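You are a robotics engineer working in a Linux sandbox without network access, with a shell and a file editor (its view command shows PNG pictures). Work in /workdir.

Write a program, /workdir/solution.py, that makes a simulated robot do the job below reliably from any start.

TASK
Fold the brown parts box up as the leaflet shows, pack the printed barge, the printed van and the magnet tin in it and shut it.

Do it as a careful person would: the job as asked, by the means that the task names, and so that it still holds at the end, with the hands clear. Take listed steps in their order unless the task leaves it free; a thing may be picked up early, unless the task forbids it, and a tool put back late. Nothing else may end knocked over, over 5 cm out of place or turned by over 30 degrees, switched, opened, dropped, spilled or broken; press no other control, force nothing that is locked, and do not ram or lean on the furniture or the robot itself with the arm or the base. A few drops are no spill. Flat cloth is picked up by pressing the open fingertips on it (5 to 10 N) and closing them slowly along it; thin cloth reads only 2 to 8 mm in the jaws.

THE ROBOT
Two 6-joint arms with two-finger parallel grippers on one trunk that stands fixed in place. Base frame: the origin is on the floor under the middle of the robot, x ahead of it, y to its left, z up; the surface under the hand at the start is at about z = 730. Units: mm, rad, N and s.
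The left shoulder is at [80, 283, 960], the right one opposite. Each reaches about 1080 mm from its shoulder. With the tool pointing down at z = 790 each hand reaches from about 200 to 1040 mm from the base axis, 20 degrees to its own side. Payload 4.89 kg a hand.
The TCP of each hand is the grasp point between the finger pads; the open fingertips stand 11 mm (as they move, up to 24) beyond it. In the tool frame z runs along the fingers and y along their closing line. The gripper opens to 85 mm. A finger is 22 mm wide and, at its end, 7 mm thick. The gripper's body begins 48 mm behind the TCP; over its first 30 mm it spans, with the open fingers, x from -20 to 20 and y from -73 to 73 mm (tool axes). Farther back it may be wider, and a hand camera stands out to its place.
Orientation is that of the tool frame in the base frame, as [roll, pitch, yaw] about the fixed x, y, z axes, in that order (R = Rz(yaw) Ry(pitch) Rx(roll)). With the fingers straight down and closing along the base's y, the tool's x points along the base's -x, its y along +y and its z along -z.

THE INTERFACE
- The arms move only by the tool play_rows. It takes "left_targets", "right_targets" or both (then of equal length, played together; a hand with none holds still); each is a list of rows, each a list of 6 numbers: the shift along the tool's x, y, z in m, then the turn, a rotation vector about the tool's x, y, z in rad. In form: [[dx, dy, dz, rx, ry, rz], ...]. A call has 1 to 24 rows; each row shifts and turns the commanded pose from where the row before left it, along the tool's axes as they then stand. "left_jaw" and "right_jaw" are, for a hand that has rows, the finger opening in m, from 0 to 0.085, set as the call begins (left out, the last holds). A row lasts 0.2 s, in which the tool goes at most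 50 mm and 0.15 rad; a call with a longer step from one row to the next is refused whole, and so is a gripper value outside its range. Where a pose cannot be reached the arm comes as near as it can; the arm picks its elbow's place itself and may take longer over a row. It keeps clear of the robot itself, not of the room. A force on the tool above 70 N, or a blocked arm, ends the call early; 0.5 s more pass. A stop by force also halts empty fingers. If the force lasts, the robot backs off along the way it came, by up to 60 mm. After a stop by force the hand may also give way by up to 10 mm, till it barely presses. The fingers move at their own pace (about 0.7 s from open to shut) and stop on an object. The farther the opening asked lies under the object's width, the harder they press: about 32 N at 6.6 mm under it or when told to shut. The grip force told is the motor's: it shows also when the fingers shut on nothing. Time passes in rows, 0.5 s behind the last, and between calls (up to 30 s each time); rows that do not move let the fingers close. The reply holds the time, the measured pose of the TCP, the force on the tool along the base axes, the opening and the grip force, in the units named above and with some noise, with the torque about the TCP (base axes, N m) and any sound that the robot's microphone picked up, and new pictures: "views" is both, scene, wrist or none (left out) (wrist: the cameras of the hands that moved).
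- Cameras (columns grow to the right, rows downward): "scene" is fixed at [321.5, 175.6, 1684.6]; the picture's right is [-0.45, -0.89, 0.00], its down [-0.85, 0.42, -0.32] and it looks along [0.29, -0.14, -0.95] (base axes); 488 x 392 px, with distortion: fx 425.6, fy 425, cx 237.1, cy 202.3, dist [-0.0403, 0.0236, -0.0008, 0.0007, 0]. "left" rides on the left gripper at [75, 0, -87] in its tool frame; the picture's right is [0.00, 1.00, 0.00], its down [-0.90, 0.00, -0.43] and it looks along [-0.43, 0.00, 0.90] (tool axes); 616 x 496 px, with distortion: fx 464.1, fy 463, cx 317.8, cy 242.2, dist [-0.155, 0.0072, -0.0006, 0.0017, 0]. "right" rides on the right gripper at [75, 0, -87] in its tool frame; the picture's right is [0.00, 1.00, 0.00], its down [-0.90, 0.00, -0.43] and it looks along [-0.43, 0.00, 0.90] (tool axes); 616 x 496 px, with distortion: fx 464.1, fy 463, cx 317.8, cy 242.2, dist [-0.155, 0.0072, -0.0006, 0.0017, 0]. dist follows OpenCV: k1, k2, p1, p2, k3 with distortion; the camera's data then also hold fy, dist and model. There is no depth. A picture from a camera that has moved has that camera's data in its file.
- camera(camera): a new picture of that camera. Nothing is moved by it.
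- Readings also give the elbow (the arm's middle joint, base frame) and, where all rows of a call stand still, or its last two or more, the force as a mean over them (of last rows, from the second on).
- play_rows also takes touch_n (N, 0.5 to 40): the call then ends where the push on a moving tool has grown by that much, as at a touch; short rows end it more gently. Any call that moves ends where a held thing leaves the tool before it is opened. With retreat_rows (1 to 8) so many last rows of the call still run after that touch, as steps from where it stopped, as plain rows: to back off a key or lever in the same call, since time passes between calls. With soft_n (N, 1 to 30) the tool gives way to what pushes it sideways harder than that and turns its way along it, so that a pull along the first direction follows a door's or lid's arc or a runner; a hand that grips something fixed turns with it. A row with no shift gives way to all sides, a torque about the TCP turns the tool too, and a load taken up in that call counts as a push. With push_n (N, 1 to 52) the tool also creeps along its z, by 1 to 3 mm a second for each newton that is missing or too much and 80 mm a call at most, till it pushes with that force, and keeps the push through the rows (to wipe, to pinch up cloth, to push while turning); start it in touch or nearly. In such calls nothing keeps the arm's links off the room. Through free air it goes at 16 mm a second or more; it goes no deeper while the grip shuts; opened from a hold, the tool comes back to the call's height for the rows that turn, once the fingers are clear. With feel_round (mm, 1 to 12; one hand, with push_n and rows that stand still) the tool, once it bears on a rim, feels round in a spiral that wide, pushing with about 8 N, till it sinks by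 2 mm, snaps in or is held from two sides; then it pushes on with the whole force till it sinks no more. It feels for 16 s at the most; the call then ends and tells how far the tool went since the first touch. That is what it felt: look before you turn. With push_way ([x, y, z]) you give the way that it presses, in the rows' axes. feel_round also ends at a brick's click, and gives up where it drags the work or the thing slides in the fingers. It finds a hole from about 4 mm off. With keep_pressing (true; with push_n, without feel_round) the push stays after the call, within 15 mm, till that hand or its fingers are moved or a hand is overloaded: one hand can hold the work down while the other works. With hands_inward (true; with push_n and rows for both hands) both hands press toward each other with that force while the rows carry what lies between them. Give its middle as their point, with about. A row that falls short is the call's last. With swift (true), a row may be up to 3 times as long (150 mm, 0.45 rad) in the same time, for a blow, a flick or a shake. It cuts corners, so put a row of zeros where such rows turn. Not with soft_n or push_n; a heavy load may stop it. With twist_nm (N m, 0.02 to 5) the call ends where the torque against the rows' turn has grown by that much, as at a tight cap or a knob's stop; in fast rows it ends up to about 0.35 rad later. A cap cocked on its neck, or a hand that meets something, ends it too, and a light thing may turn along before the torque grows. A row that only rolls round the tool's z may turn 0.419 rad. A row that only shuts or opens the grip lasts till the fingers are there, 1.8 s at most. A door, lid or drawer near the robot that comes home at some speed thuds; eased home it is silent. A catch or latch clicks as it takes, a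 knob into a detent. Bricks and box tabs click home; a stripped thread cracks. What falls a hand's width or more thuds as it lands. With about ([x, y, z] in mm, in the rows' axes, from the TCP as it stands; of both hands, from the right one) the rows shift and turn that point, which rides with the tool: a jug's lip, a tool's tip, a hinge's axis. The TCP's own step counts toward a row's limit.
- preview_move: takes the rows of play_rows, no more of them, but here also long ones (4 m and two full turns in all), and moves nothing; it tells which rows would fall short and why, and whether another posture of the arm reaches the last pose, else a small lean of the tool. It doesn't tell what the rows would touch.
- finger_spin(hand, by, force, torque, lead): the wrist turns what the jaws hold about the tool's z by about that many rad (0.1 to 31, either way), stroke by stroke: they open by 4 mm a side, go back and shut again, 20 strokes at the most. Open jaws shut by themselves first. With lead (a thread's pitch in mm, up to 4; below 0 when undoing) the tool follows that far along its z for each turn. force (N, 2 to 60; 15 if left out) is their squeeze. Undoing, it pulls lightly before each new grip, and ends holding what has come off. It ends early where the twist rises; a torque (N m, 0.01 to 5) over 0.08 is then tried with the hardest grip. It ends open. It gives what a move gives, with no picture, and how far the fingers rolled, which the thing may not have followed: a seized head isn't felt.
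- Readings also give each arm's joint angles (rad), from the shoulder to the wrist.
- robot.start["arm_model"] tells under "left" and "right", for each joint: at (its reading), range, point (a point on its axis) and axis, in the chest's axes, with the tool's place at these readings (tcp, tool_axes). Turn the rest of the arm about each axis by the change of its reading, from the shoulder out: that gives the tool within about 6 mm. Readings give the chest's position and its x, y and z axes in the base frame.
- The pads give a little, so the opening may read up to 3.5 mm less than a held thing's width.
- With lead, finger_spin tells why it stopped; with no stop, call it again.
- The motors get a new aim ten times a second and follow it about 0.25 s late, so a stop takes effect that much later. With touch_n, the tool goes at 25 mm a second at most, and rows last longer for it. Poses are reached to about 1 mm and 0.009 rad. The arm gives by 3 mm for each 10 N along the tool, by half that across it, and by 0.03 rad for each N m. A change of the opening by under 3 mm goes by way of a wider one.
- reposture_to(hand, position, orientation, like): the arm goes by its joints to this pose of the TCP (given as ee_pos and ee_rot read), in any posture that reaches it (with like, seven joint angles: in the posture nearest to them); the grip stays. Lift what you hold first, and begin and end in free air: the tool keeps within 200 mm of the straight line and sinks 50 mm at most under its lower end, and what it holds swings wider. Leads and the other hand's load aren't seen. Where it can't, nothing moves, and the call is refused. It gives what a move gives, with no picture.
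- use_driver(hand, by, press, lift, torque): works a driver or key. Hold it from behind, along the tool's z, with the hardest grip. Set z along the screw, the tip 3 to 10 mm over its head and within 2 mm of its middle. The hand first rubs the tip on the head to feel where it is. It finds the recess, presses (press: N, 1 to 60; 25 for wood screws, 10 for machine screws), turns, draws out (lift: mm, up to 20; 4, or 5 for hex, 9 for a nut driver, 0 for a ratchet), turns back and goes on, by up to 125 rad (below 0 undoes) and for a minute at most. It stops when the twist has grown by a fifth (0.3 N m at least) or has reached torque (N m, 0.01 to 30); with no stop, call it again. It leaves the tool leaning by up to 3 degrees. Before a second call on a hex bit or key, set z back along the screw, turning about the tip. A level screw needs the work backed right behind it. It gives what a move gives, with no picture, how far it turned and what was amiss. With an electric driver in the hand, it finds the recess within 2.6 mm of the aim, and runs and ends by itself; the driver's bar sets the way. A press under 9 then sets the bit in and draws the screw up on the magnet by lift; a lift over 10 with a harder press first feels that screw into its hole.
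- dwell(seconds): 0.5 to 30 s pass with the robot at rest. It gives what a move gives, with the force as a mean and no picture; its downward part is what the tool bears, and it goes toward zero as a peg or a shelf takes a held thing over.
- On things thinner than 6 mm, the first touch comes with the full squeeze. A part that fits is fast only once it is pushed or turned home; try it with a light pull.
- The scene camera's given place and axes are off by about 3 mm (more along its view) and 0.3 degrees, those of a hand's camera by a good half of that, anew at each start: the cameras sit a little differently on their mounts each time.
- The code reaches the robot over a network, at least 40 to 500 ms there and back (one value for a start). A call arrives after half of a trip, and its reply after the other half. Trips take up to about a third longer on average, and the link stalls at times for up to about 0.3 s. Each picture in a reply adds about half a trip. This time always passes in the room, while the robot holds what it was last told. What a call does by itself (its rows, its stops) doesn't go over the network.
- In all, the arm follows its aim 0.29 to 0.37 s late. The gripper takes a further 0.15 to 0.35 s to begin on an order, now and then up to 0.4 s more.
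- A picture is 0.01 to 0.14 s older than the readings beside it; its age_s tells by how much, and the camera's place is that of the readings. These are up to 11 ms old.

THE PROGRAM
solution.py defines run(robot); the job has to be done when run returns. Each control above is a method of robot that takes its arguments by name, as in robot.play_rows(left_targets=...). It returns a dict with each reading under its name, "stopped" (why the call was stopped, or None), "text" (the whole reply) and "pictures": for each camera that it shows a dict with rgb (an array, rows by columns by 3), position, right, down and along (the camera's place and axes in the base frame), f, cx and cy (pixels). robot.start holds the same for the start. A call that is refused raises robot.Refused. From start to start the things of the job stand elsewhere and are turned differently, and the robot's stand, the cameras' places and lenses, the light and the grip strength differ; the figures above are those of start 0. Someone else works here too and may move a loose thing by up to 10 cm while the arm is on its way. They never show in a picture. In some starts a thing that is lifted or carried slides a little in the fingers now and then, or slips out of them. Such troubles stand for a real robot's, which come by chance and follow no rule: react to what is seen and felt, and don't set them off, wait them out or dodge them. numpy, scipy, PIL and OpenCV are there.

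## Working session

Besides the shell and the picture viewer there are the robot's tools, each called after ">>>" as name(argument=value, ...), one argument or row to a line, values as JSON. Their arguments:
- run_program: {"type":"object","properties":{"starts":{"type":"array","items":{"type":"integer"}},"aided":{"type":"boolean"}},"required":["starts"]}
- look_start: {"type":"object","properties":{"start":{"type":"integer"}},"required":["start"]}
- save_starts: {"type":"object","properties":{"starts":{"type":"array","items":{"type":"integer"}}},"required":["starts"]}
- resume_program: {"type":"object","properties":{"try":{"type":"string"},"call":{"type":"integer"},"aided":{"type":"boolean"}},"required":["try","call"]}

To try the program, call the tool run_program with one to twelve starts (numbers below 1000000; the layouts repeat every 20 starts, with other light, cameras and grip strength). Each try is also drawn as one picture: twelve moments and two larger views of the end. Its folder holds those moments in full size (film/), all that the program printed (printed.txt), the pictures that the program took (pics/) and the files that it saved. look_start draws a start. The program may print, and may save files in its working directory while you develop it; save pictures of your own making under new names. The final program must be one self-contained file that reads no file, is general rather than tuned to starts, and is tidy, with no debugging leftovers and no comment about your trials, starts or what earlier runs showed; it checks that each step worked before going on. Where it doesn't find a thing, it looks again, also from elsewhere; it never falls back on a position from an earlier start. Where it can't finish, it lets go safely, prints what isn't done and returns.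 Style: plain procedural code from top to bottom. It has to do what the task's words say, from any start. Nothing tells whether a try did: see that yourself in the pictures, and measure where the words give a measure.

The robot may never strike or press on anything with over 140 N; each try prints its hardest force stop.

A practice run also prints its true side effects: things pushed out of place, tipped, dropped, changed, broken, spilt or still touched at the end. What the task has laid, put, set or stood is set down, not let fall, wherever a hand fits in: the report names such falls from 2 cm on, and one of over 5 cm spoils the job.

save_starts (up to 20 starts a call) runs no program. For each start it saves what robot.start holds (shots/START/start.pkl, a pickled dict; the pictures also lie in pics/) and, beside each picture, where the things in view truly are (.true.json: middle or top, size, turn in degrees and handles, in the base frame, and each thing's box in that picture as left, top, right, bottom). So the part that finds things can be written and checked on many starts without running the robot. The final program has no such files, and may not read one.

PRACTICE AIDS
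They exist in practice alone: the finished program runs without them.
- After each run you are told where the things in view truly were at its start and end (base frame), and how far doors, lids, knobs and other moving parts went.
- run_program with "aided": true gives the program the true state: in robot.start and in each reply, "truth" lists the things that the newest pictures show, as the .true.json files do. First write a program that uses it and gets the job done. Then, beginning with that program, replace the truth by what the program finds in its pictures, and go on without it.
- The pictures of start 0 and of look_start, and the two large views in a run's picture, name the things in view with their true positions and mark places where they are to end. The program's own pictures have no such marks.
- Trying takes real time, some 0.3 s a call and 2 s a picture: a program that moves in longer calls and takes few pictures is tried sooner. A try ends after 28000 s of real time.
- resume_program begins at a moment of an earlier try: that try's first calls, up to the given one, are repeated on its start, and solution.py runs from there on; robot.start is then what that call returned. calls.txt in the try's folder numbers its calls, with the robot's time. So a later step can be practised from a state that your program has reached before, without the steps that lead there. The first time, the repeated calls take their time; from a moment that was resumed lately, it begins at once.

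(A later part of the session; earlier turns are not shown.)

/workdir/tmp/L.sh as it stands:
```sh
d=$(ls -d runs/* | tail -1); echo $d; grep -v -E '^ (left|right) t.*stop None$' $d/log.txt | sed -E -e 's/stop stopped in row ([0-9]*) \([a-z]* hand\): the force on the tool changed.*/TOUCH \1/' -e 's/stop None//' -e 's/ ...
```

>>> run_program(
  starts=[20],
  aided=true,
)

```text
start 20: the program ran to its end; ended at 471 s after 148 calls; force stops 0; side effects: none; picture: runs/026_start20/film.png
truly, at the start (base frame, mm): brown parts box middle [587.0, 86.0, 731.0], turned -8.0 degrees; printed barge middle [462.0, 236.0, 739.0], turned 159.0 degrees; brown parts box inside top [587.0, 88.0, 733.0], turned -8.0 degrees; printed van middle [798.0, 150.0, 739.0], turned -70.0 degrees; magnet tin middle [707.0, -139.0, 738.0], turned -70.0 degrees; brown parts box inner wall middle [568.0, -48.0, 731.0], turned to -0.0 degrees (shut 90.0, open 0.0); brown parts box wall top middle [571.0, -23.0, 731.0], turned to -0.0 degrees (shut 90.0, open 0.0); brown parts box front wall middle [575.0, 3.0, 731.0], turned to -0.0 degrees (shut 90.0, open 0.0); brown parts box left front ear middle [472.0, 15.0, 731.0], turned to -0.0 degrees (shut 90.0, open 0.0); brown parts box right front ear middle [678.0, -15.0, 731.0], turned to -0.0 degrees (shut 90.0, open 0.0); brown parts box lid flap middle [621.0, 321.0, 731.0], turned to 0.0 degrees (shut 90.0, open 0.0); parts box leaflet middle [895.0, 313.0, 863.0], turned -49.0 degrees; brown parts box lid middle [611.0, 248.0, 731.0], turned to -0.0 degrees (shut 90.0, open 0.0); brown parts box left side middle [484.0, 101.0, 731.0], turned to -0.0 degrees (shut 90.0, open 0.0); brown parts box right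 lid wing middle [704.0, 237.0, 731.0], turned to 0.0 degrees (shut 90.0, open 0.0); brown parts box right side middle [690.0, 71.0, 731.0], turned to 0.0 degrees (shut 90.0, open 0.0)
truly, at the end (base frame, mm): brown parts box middle [592.0, 86.0, 731.0], turned -9.0 degrees; printed barge middle [353.0, 191.0, 739.0], turned 151.0 degrees; brown parts box inside top [593.0, 88.0, 733.0], turned -9.0 degrees; magnet tin middle [707.0, -139.0, 738.0], turned -70.0 degrees; brown parts box inner wall middle [582.0, 17.0, 783.0], turned to 72.6 degrees (shut 90.0, open 0.0); brown parts box right back ear middle [659.0, 135.0, 756.0], turned to 90.0 degrees (shut 90.0, open 0.0); brown parts box right side middle [675.0, 74.0, 754.0], turned to 84.3 degrees (shut 90.0, open 0.0); brown parts box left back ear middle [544.0, 152.0, 756.0], turned to 91.4 degrees (shut 90.0, open 0.0); brown parts box wall top middle [579.0, -3.0, 770.0], turned to 31.4 degrees (shut 90.0, open 0.0); brown parts box right front ear middle [638.0, 20.0, 757.0], turned to 88.6 degrees (shut 90.0, open 0.0); brown parts box left side middle [510.0, 99.0, 754.0], turned to 86.2 degrees (shut 90.0, open 0.0); brown parts box left front ear middle [530.0, 36.0, 756.0], turned to 88.6 degrees (shut 90.0, open 0.0); brown parts box front wall middle [581.0, 11.0, 749.0], turned to 51.7 degrees (shut 90.0, open 0.0); brown parts box back wall middle [605.0, 170.0, 732.0], turned to 0.2 degrees (shut 90.0, open 0.0); brown parts box lid middle [617.0, 248.0, 732.0], turned to -0.2 degrees (shut 90.0, open 0.0); brown parts box right lid wing middle [709.0, 236.0, 732.0], turned to -0.0 degrees (shut 90.0, open 0.0)
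truly, parts that move: brown parts box inner wall turns from 90 (shut) to 0 (open) degrees: -0 at the start, -0 to 124.8 on the way, 72.6 at the end; brown parts box wall top turns from 90 (shut) to 0 (open) degrees: -0 at the start, -0 to 58.5 on the way, 31.4 at the end; brown parts box front wall turns from 90 (shut) to 0 (open) degrees: -0 at the start, -0.1 to 92 on the way, 51.7 at the end; brown parts box left front ear turns from 90 (shut) to 0 (open) degrees: -0 at the start, -26.6 to 165.6 on the way, 88.6 at the end; brown parts box right front ear turns from 90 (shut) to 0 (open) degrees: -0 at the start, -17.9 to 169.3 on the way, 88.6 at the end; brown parts box lid flap turns from 90 (shut) to 0 (open) degrees: 0 at the start, 0 to 0 on the way, -0 at the end; brown parts box lid turns from 90 (shut) to 0 (open) degrees: -0 at the start, -0.3 to -0 on the way, -0.2 at the end; brown parts box left side turns from 90 (shut) to 0 (open) degrees: -0 at the start, -0 to 145.6 on the way, 86.2 at the end
Traceback (most recent call last):
  File "solution.py", line 1421, in run
    fold_front(); checkpoint('front')
    ~~~~~~~~~~^^
  File "solution.py", line 1335, in fold_front
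    raise Trouble('the tabs did not lock')
<run_path>.Trouble: the tabs did not lock
```

```bash
cd /workdir; wc -l solution.py; grep -v -E "glide<(travel|withdraw|unpin|survey)" runs/026_start20/log.txt | sed -E 's/ +/ /g; s/stopped in row ([0-9]+).*force on the tool changed.*/TOUCH/' | cut -c1-170
```

```text
1425 solution.py
5 CAM scene survey 
 fit 0.85 [586.1 86.8 351.9] {} 0.2s
 fit 0.27 [600.4 182.2 171. ] {} 0.2s
 SEE scene True err [-0.9 0.8] -0.1
7 CAM left look_from<look_down<calibrate 
10 CAM left look_from<calibrate<g 
15 CAM right look_from<look_down<calibrate 
 fit 0.92 [586.4 86.4 351.8] {} 0.2s
 SEE left True err [-0.6 0.4] -0.2
 fit 0.93 [588.6 86. 351.8] {} 0.2s
 SEE left True err [1.6 0. ] -0.2
 fit 0.96 [586.6 87.8 352.1] {} 0.2s
 SEE right True err [-0.4 1.8] 0.1
 CAL {'scene': array([0., 0.]), 'left': array([0.7, 1. ]), 'right': array([-0.2, -1.6])} err [0.6 0.5] 0.1
18 CAM scene survey 
 fit 0.85 [586. 87.2 351.9] {} 0.2s
 SEE scene True err [-1. 1.2] -0.1
 ITEMS ['van', 'barge', 'tin'] van (array([-0.4, 0.5]), -2) barge (array([-4.4, 0.5]), -3) tin (array([ 2.6, -0.5]), 4)
== CHECKPOINT survey call 18
 PLACE [587.6 86.5 352.1] [0. 0. 0.] 10s
20 CAM left pick<shift_item<make_room 
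 ITEMS ['barge'] barge (array([-1.4, 0.5]), 0)
21 81s glide<pick<shift_item l [-146.3 130.5 87.9] F[-0.9 0.5 -0.2] op53.3 
22 84s pick<shift_item<make_room l [-144.8 129.6 26.9] F[ 0.7 0.3 -0.2] op53.3 
23 87s pick<shift_item<make_room l [-144.8 129.5 27.2] F[-0.3 -0.7 0.2] op31.6 
24 90s glide<set_down<shift_item l [-146.3 129.7 91.3] F[-0.4 1.3 0.1] op31.6 
26 97s set_down<shift_item<make_room l [-217.3 60.4 27.3] F[ 1. -0.2 0.4] op31.6 TOUCH
27 99s set_down<shift_item<make_room l [-217.4 60.3 27.3] F[-0.1 -0.2 0. ] op40.6 
28 103s glide<set_down<shift_item l [-217.2 61.4 107.4] F[0.7 0.4 0. ] op40.6 
== CHECKPOINT room1 call 28
30 111s pin<begin<fold_side l [-28.9 0.2 29.1] F[0.1 0.2 1.6] op0.0 TOUCH
31 113s pin<begin<fold_side l [-29.5 0.1 28.4] F[-3.9 2.4 22.4] op0.0 
34 CAM right look_from<begin<fold_side 
 fit 0.91 [588.6 85. 352. ] {} 0.2s
 SEE right True err [ 1.6 -1. ] -0.0
36 129s glide<lift_edge<fold_side r [143.9 -0.5 31.3] F[ 0.4 0.6 -0.2] op0.0 
37 132s touch_table<lift_edge<fold_side r [143.2 0.7 24.3] F[-0.5 0.2 0.3] op0.0 TOUCH
38 134s lift_edge<fold_side r [143.6 0.8 24. ] F[-1.5 -0.7 2.5] op0.0 
39 136s push_and_lift<lift_edge<fold_side r [136.1 0. 24. ] F[4.3 1.5 2.2] op0.0 
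40 138s push_and_lift<lift_edge<fold_side r [135.9 -0.3 24.2] F[10.4 3.8 0.3] op0.0 
41 140s push_and_lift<lift_edge<fold_side r [135.8 -0.3 24.1] F[12.1 0.5 -0.2] op0.0 
42 144s push_and_lift<lift_edge<fold_side r [114.9 -0.1 63. ] F[ 8.5 -0. 7.3] op0.0 
43 146s lift_edge<fold_side r [148.4 -0.3 59.1] F[ 0.1 -0.2 -0.4] op0.0 
44 148s glide<fold_over<fold_side r [147.9 0.2 49.5] F[ 0.6 -1.3 -0.3] op0.0 
45 154s fold_over<fold_side r [76.6 -0.6 45.7] F[1.7 2.1 2.9] op0.0 
46 156s fold_over<fold_side r [73.2 -1.3 41.8] F[ 6.3 -1.4 6.4] op0.0 
47 162s fold_over<fold_side l [-30.8 1.1 28.3] F[-4.2 1.6 24.8] op0.0 r [72.8 -1.3 41.3] F[ 5.6 -1. 6.4] op0.0 
48 166s fold_over<fold_side r [125.5 -0.7 42.4] F[ 0.3 0.2 -0.1] op0.0 
50 171s glide<fold_side r [125.2 -83.2 94.7] F[-0.2 0.3 -0.1] op0.0 
51 176s fold_side r [ 62.4 -28.6 39.1] F[-0.9 -0.1 0. ] op0.0 
52 178s fold_side r [ 67.2 -24.3 39.6] F[-0.8 0.5 -0.1] op0.0 
53 181s fold_side r [ 57.1 -80.1 39.6] F[-0.1 -0.6 -1. ] op0.0 
55 186s glide<fold_side r [125.6 81.4 93.4] F[-0. 1. 0.9] op0.0 
56 192s fold_side r [60.9 30.2 40.5] F[-1.2 -0.2 -1.1] op0.0 
57 194s fold_side r [65.9 26.8 40.9] F[-0.7 0.8 -0.3] op0.0 
58 197s fold_side r [56.6 80. 40.7] F[ 0.3 0.3 -0.9] op0.0 
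66 CAM left look_from<look_down<inspect rbe=90 rfe=92 rs=76
 fit 0.87 [588.3 85.1 351.6] {'rs': 77, 'rfe': 90, 'rbe': 90} 0.3s
 SEE left True err [0.3 0.1] -0.4
70 241s pin<begin<fold_side r [30. 0. 29.1] F[-0.1 0.1 1.7] op0.0 TOUCH
71 242s pin<begin<fold_side r [30.3 -0.1 28.7] F[-5.8 -3.8 24.7] op0.0 
73 CAM left look_from<begin<fold_side rbe=90 rfe=92 rs=76
 fit 0.83 [589.3 86.6 351.6] {} 0.2s
 SEE left True err [1.3 0.6] -0.4
75 252s glide<lift_edge<fold_side l [-142.4 1.2 30.4] F[-0.2 -0.1 0.1] op0.0 
76 255s touch_table<lift_edge<fold_side l [-142.1 0.1 23.9] F[ 0.1 -1.2 -0.4] op0.0 TOUCH
77 257s lift_edge<fold_side l [-141.7 0. 23.8] F[-1.8 0.5 4.5] op0.0 
78 259s push_and_lift<lift_edge<fold_side l [-137.5 0.1 24. ] F[-12.2 1.6 7.8] op0.0 
79 263s push_and_lift<lift_edge<fold_side l [-115.6 0.8 59.5] F[-4.7 0.3 2.8] op0.0 
80 265s lift_edge<fold_side l [-151. 1. 58.3] F[-0.9 -0.4 0.4] op0.0 
81 267s glide<fold_over<fold_side l [-147.8 0.2 49.2] F[ 0.4 -0.1 0.5] op0.0 
82 273s fold_over<fold_side l [-75.4 1.1 45.1] F[-4.5 -0.3 1.8] op0.0 
83 275s fold_over<fold_side l [-71.6 0.9 41.1] F[-7.3 3.1 9.4] op0.0 
84 281s fold_over<fold_side l [-71. 0.8 40.4] F[-6.4 1.4 7.6] op0.0 r [31.9 -1.2 28.5] F[ 2.4 -0.4 24.2] op0.0 
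85 285s fold_over<fold_side l [-125.3 0. 43.4] F[-0.8 0.4 0.3] op0.0 
87 290s glide<fold_side l [-125.4 -81.4 93.6] F[0.4 0.5 0.1] op0.0 
88 296s fold_side l [-60.4 -31.1 42.6] F[0.8 0.3 1. ] op0.0 
89 297s fold_side l [-65.7 -27. 42.8] F[ 1.1 -0.8 -0.6] op0.0 
90 300s fold_side l [-56.8 -80.5 42.7] F[-0.3 -0.7 0.1] op0.0 
92 305s glide<fold_side l [-124.7 79.1 96.3] F[-1.1 -0.6 -0.1] op0.0 
93 311s fold_side l [-62. 33.2 38.7] F[-0.1 0.6 -0.6] op0.0 
94 313s fold_side l [-67.6 29.3 39.1] F[0.6 0.1 0.4] op0.0 
95 316s fold_side l [-58. 82.8 38.6] F[ 0.2 0.8 -0.1] op0.0 
103 CAM left look_from<look_down<inspect lbe=92 lfe=90 ls=77 rbe=90 rfe=92 rs=76
 fit 0.87 [591.6 85.7 352. ] {'ls': 78, 'lfe': 91, 'lbe': 90} 0.3s
 SEE left True err [ 1.6 -0.3] -0.0
== CHECKPOINT sides call 103
106 352s pin<begin<fold_front l [-1. 40.5 29.3] F[ 0.2 -0.4 0.6] op0.0 TOUCH
107 353s pin<begin<fold_front l [-1.1 40.8 28.3] F[-7.1 -0.7 24.4] op0.0 
109 CAM right look_from<begin<fold_front lbe=92 lfe=90 ls=77 rbe=90 rfe=92 rs=76
 fit 0.96 [590.7 86.9 351.7] {} 0.2s
 SEE right True err [-0.3 0.9] -0.3
111 365s glide<lift_edge<fold_front r [ 0.2 -173.2 32.5] F[-0.6 -0.5 0.4] op0.0 
112 368s touch_table<lift_edge<fold_front r [ -0.1 -172.3 24.2] F[-0.3 0.1 -0.1] op0.0 TOUCH
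113 370s lift_edge<fold_front r [ 0.4 -172.4 24. ] F[-1.4 1. 1.3] op0.0 
114 372s push_and_lift<lift_edge<fold_front r [ 0.8 -167.2 24.1] F[ -0.2 -11.7 3.4] op0.0 
115 377s push_and_lift<lift_edge<fold_front r [ 0.7 -137.4 65.5] F[-0.8 -4.9 5.1] op0.0 
116 378s lift_edge<fold_front r [ 1.4 -173.2 64.3] F[0.2 0.7 0.8] op0.0 
117 380s glide<fold_front r [ 1.8 -172.2 53.1] F[ 0.5 -0.7 -0.7] op0.0 
118 386s fold_front r [ 0.1 -77.8 94.1] F[-1.6 -1.2 3. ] op0.0 
119 390s fold_front r [ -1.3 -13.6 84. ] F[ 0.2 -2.1 3. ] op0.0 
120 394s fold_front r [ -1.2 -28.2 46.7] F[-1.9 10.8 12.7] op0.0 
121 398s fold_front l [ 1.9 40.7 28.5] F[-2.2 1.1 25.3] op0.0 r [ -1.1 -32.8 39.8] F[0.3 3. 2.4] op0.0 
122 402s fold_front r [ 0.1 -91.1 94.8] F[ 0.1 -0.3 0.4] op0.0 
126 415s glide<fold_front r [ -1.5 -90.9 60.1] F[-0.2 0.1 0.3] op75.1 
127 419s fold_front r [ 1.3 -47.3 68.7] F[ 0.1 -2.3 0.3] op75.7 
128 421s fold_front r [ 1.1 -54.4 64.6] F[ 1.4 -2. -1.6] op54.9 
129 423s fold_front r [ 1. -49.9 58.7] F[ 1.7 -4.1 -0.7] op48.2 
130 425s fold_front r [ 0.9 -46.9 54. ] F[-0.1 -5.5 4.4] op41.4 
131 427s fold_front r [ 1.2 -46.5 51.2] F[2.4 4.8 4.2] op38.9 
132 429s fold_front r [ 0.8 -51.2 41.7] F[ 2.1 -1.3 -1.5] op24.5 stopped in row 5 (right hand): the held thing left the tool; the commanded pose is now the measured one
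133 430s fold_front r [ 0.8 -51.2 41.7] F[ 0.3 -2.8 -0.5] op24.5 
134 432s fold_front r [ 0.2 -51.2 36.7] F[ 1. -2.7 4.7] op24.6 
135 435s fold_front r [ -0.3 -58.5 34.5] F[ 0.3 -8.1 4.6] op9.5 
136 437s fold_front r [ -0.1 -59.6 34.9] F[ 1.1 -1.6 2. ] op11.3 
137 439s fold_front r [ -0.1 -60.4 35.6] F[-0.6 5.5 0.6] op15.0 
138 442s fold_front r [ -0.2 -58.6 34.9] F[-0.4 -8.1 5.9] op9.7 
139 445s fold_front r [ -0.4 -58.5 35.7] F[-0.9 1.6 2.6] op30.3 
148 CAM left look_from<look_down<inspect fw=52 iw=73 lbe=91 lfe=89 ls=86 rbe=90 rfe=89 rs=84 wt=31
 fit 0.86 [591.7 85.1 351.7] {'fw': 52, 'rs': 86, 'ls': 89} 0.2s
 SEE left True err [-0.3 -0.9] 0.7
Traceback (most recent call last):
 File "solution.py", line 1421, in run
 fold_front(); checkpoint('front')
 ~~~~~~~~~~^^
 File "solution.py", line 1335, in fold_front
 raise Trouble('the tabs did not lock')
<run_path>.Trouble: the tabs did not lock
```

View /workdir/runs/026_start20/film.png

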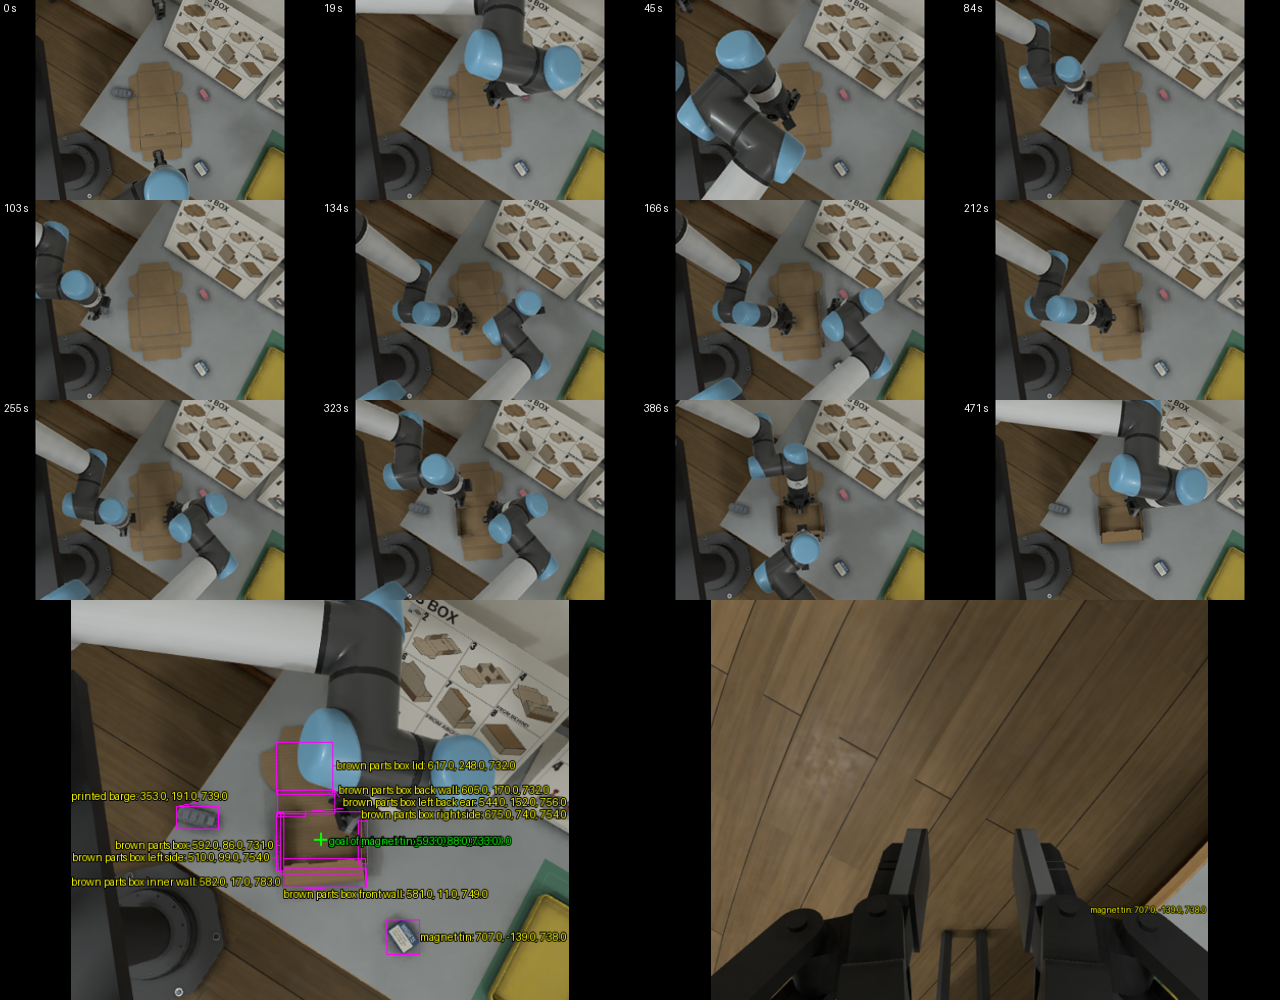

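```bash
cd /workdir; wc -l src/*.py | tail -12; for r in 019 020; do echo == $r; sed -E -e 's/stop None//' -e 's/ (lbe|rbe|bw|l|lf|llw|rlw)=-?[0-9]+//g' -e 's/rerr [0-9.]+ //' -e 's/oF \[[^]]*\]//' -e 's/ +/ /g' -e 's/ (left|right) t [0-9.]+ tcpB//' -e 's/ snap (rest )?right//' runs/${r}_start1/log.txt | cut -c1-130; done
```

```text
   51 src/dev.py
  135 src/p1_base.py
   73 src/p2_arm.py
  137 src/p3_vision.py
  102 src/p4_map.py
  148 src/p5_paths.py
  120 src/p6_plan.py
  333 src/p7_motion.py
  303 src/p8_steps.py
   12 src/p9_run.py
 1414 total
== 019
 [ -0.2 -173.4 53.8] err [-0.2 0.1 0.4] F [-0.7 0.7 -0.1] op 0.0 
 [ 0.3 -173.6 33.4] err [-0. -0.4 -0. ] F [ 0.6 -0.1 -0.3] op 0.0 
over [ 0.9 -41.9 86.5] err [ 1. -0.3 1.1] F [-0.8 -1.6 2.8] op 0.0 
over [ 0.9 -41.9 86.5] err [ 1. -0.4 1.1] F [-1.3 0.7 2.1] op 0.0 
 fw=90 iw=16 lfe=102 ls=79 rfe=103 rs=78 wt=50 [0. 0.] (-46.0, 0)
slid [ 0. -13.6 83.7] err [ 0. -0. 0.8] F [ 1.9 -2.1 2.4] op 0.0 
 fw=93 iw=19 lfe=112 ls=81 rfe=112 rs=81 wt=57 [0. 0.] (-46.0, 0)
(86, 82, 20) [ -0.1 -14.5 72.2] err [1.1 1.2 2.9] F [0.7 1.9 5.4] op 0.0 
 fw=88 iw=29 lfe=106 ls=86 rfe=104 rs=86 wt=69 [0. 0.] (-46.0, 0)
(84, 90, 40) [ 0.3 -19.7 56.2] err [1.8 1.4 2.4] F [-2.1 1.4 5.4] op 0.0 
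 fw=85 iw=39 lfe=93 ls=92 rfe=91 rs=91 wt=86 [0. 0.] (-46.0, 0)
(88, 90, 70) [ -0.2 -31.5 41.3] err [1.2 1.5 1.4] F [ 1.1 3.6 -0.3] op 0.0 
 fw=88 iw=66 lfe=90 ls=91 rfe=90 rs=91 wt=90 [0. 0.] (-46.0, 0)
 [ -0.1 -92.7 95. ] err [-0.4 -0.2 0.3] F [-0.1 0.5 1.2] op 0.0 
 [ -0.1 -92.6 124.9] err [-0.3 -0.2 0.2] F [-0.1 -0.4 0.1] op 0.0 
 fw=40 iw=35 lfe=88 ls=86 rfe=88 rs=85 wt=49 [0. 0.] (-46.0, 0)
 [ -0.3 -114.4 131.1] err [0.6 1. 0.6] F [-0.3 -0.4 0.1] op 74.7 
 [ -0.1 -90.3 60. ] err [ 0.1 0.2 -0.5] F [-0.2 0.2 0.5] op 74.7 
wall [ 0.7 -46. 68.1] err [ 0.9 -0.1 -0.4] F [-0.6 -2.3 -1. ] op 75.4 
 fw=89 iw=35 lfe=90 ls=86 rfe=91 rs=85 wt=49 [0. 0.] (-46.0, 0)
(1, 30, 38, 54) [ -0.4 -54. 64.8] err [-0.3 0.3 0.4] F [-0. -1.8 -0.1] op 54.0 
 fw=89 iw=35 lfe=93 ls=86 rfe=91 rs=85 wt=49 [0. 0.] (-46.0, 0)
(1, 29, 20, 45) [ -0. -48.2 58.7] err [ 0.5 0.5 -0.5] F [-0.1 -2.4 -0.1] op 45.8 
 fw=90 iw=39 lfe=94 ls=86 rfe=94 rs=85 wt=58 [0. 0.] (-46.0, 0)
(1, 25, 5, 37) [ -0.2 -46.4 54.2] err [-0.3 -0.1 2.7] F [ 1.3 -2.5 1. ] op 37.6 stop stopped in row 5 (right hand): the held thing
 fw=90 iw=53 lfe=94 ls=86 rfe=94 rs=86 wt=66 [0. 0.] (-46.0, 0)
(1, 21, 0, 28) [ 0.1 -48.4 48.7] err [ 0.2 -0. 1.8] F [-1. -3.9 5.4] op 28.8 
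 fw=91 iw=58 lfe=93 ls=88 rfe=93 rs=88 wt=80 [0. 0.] (-46.0, 0)
(1, 18, 0, 20) [ 0.1 -52. 46.3] err [0.4 0.3 1.9] F [ 1.3 -3.7 4.9] op 21.5 
 fw=91 iw=62 lfe=92 ls=89 rfe=92 rs=89 wt=90 [0. 0.] (-46.0, 0)
(1, 16, 0, 13) [ 0.4 -54.9 44.4] err [1.1 0.5 1.8] F [-1.4 -0.6 4.8] op 18.7 
 fw=89 iw=69 lfe=90 ls=89 rfe=90 rs=89 wt=92 [0. 0.] (-46.0, 0)
(1.5, 16, 0, 0) [ 0.3 -55.7 44.7] err [1.9 1.4 2.1] F [-1.4 4.1 3. ] op 17.2 
 fw=88 iw=76 lfe=90 ls=89 rfe=90 rs=89 wt=87 [0. 0.] (-46.0, 0)
still [ 0.5 -55.2 45.8] err [2.3 1.6 3.2] F [0. 1.2 2.6] op 31.5 
 fw=88 iw=64 lfe=89 ls=89 rfe=89 rs=89 wt=83 [0. 0.] (-46.0, 0)
 [ 0.7 -57.6 100.4] err [ 0.8 -0.2 -2.2] F [-0.6 0.2 -0.1] op 30.5 
 fw=52 iw=42 lfe=89 ls=86 rfe=89 rs=85 wt=53 [0. 0.] (-46.0, 0)
 snap scene fw=52 iw=42 lfe=89 ls=86 rfe=89 rs=85 wt=53 [0. 0.] (-46.0, 0)
== 020
(1, 16, 0, 24) [ 0. -50.4 42.3] err [0.1 0.1 0.1] F [ 1.7 -2.7 5.4] op 25.2 
 fw=91 iw=61 lfe=92 ls=89 rfe=92 rs=89 wt=89 [0. 0.] (-46.0, 0)
(1, 8, 0, 24) [ 0.5 -50.8 33. ] err [ 0.1 -0.6 -1.2] F [ 1.3 0. -0.3] op 24.8 stop stopped in row 4 (right hand): the held thing l
 fw=89 iw=61 lfe=90 ls=90 rfe=90 rs=90 wt=96 [0. 0.] (-46.0, 0)
(1.5, 7, 0, 0) [ 0.4 -58.3 34.8] err [-1.4 -1.9 1.2] F [-0.1 -5.9 4.5] op 9.1 
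 fw=90 iw=109 lfe=90 ls=88 rfe=90 rs=88 wt=71 [0. 0.] (-46.0, 0)
(1.5, 7, 0, 0) [ 0.4 -58.3 34.8] err [-1.4 -1.9 1.2] F [ 0.8 -5.5 3.4] op 9.1 
 fw=90 iw=109 lfe=90 ls=88 rfe=90 rs=88 wt=72 [0. 0.] (-46.0, 0)
(1.5, 7, 6, 0) [ 0.1 -59.3 34.9] err [-0.4 -0.6 0.7] F [2.2 0.8 3.3] op 11.2 
 fw=90 iw=108 lfe=90 ls=88 rfe=90 rs=88 wt=71 [0. 0.] (-46.0, 0)
(1.5, 7, 12, 0) [ 0.1 -60. 34.4] err [ 1. 0.8 -0.1] F [ 2.8 7.5 -1.2] op 15.4 
 fw=90 iw=108 lfe=90 ls=88 rfe=90 rs=88 wt=70 [0. 0.] (-46.0, 0)
(1.5, 7, 0, 0) [ 0.2 -58.3 33.9] err [-1.5 -1.8 0.3] F [ 0.9 -5.9 1.4] op 9.1 heard: click, click
 fw=90 iw=100 lfe=90 ls=89 rfe=90 rs=89 wt=80 [0. 0.] (-46.0, 0)
(1.5, 6, -4, 0) [ 0.3 -57.4 33.4] err [-2.1 -2.4 1.4] F [ -0.4 -11.3 4.7] op 11.0 
 fw=91 iw=100 lfe=90 ls=89 rfe=90 rs=89 wt=80 [0. 0.] (-46.0, 0)
still [ 0.1 -57.4 33.5] err [-2.2 -2.2 1.5] F [-0.5 0.1 -0.3] op 30.0 
 fw=89 iw=99 lfe=90 ls=89 rfe=90 rs=89 wt=80 [0. 0.] (-46.0, 0)
 [ 0.8 -54.2 93.8] err [ 0.6 -0.5 1.8] F [-0.2 0.6 -0.2] op 30.0 
 fw=89 iw=99 lfe=90 ls=89 rfe=90 rs=89 wt=80 [0. 0.] (-46.0, 0)
 snap scene fw=89 iw=99 lfe=90 ls=89 rfe=90 rs=89 wt=80 [0. 0.] (-46.0, 0)
```

```bash
cd /workdir && ls && ls src dev tmp runs && wc -l src/*.py
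```

```text
__pycache__
dev
pics
runs
shots
solution.py
src
start0
tmp
dev:
e1.py
e10.py
e2.py
e3.py
e4.py
e5.py
e6.py
e7.py
e8.py
e9.py
f1.py
lib0.py

runs:
002_start1
003_start0
004_start1
005_start1
006_start1
007_start1
008_start1
009_start1
010_start1
011_start1
012_start1
013_start1
014_start1
015_start1
016_start1
017_start1
018_start1
019_start1
020_start1
021_start1
022_start1
023_start1
024_start1
026_start20

src:
dev.py
p1_base.py
p2_arm.py
p3_vision.py
p4_map.py
p5_paths.py
p6_plan.py
p7_motion.py
p8_steps.py
p9_run.py

tmp:
L.sh
a.png
b.png
build.sh
lay.py
m0.png
m1.png
mo.py
mont.py
o1
o2
off.py
t1.py
t2.py
t3.py
t4.py
t5.py
vis.py
   51 src/dev.py
  135 src/p1_base.py
   73 src/p2_arm.py
  137 src/p3_vision.py
  102 src/p4_map.py
  148 src/p5_paths.py
  120 src/p6_plan.py
  333 src/p7_motion.py
  303 src/p8_steps.py
   12 src/p9_run.py
 1414 total
```

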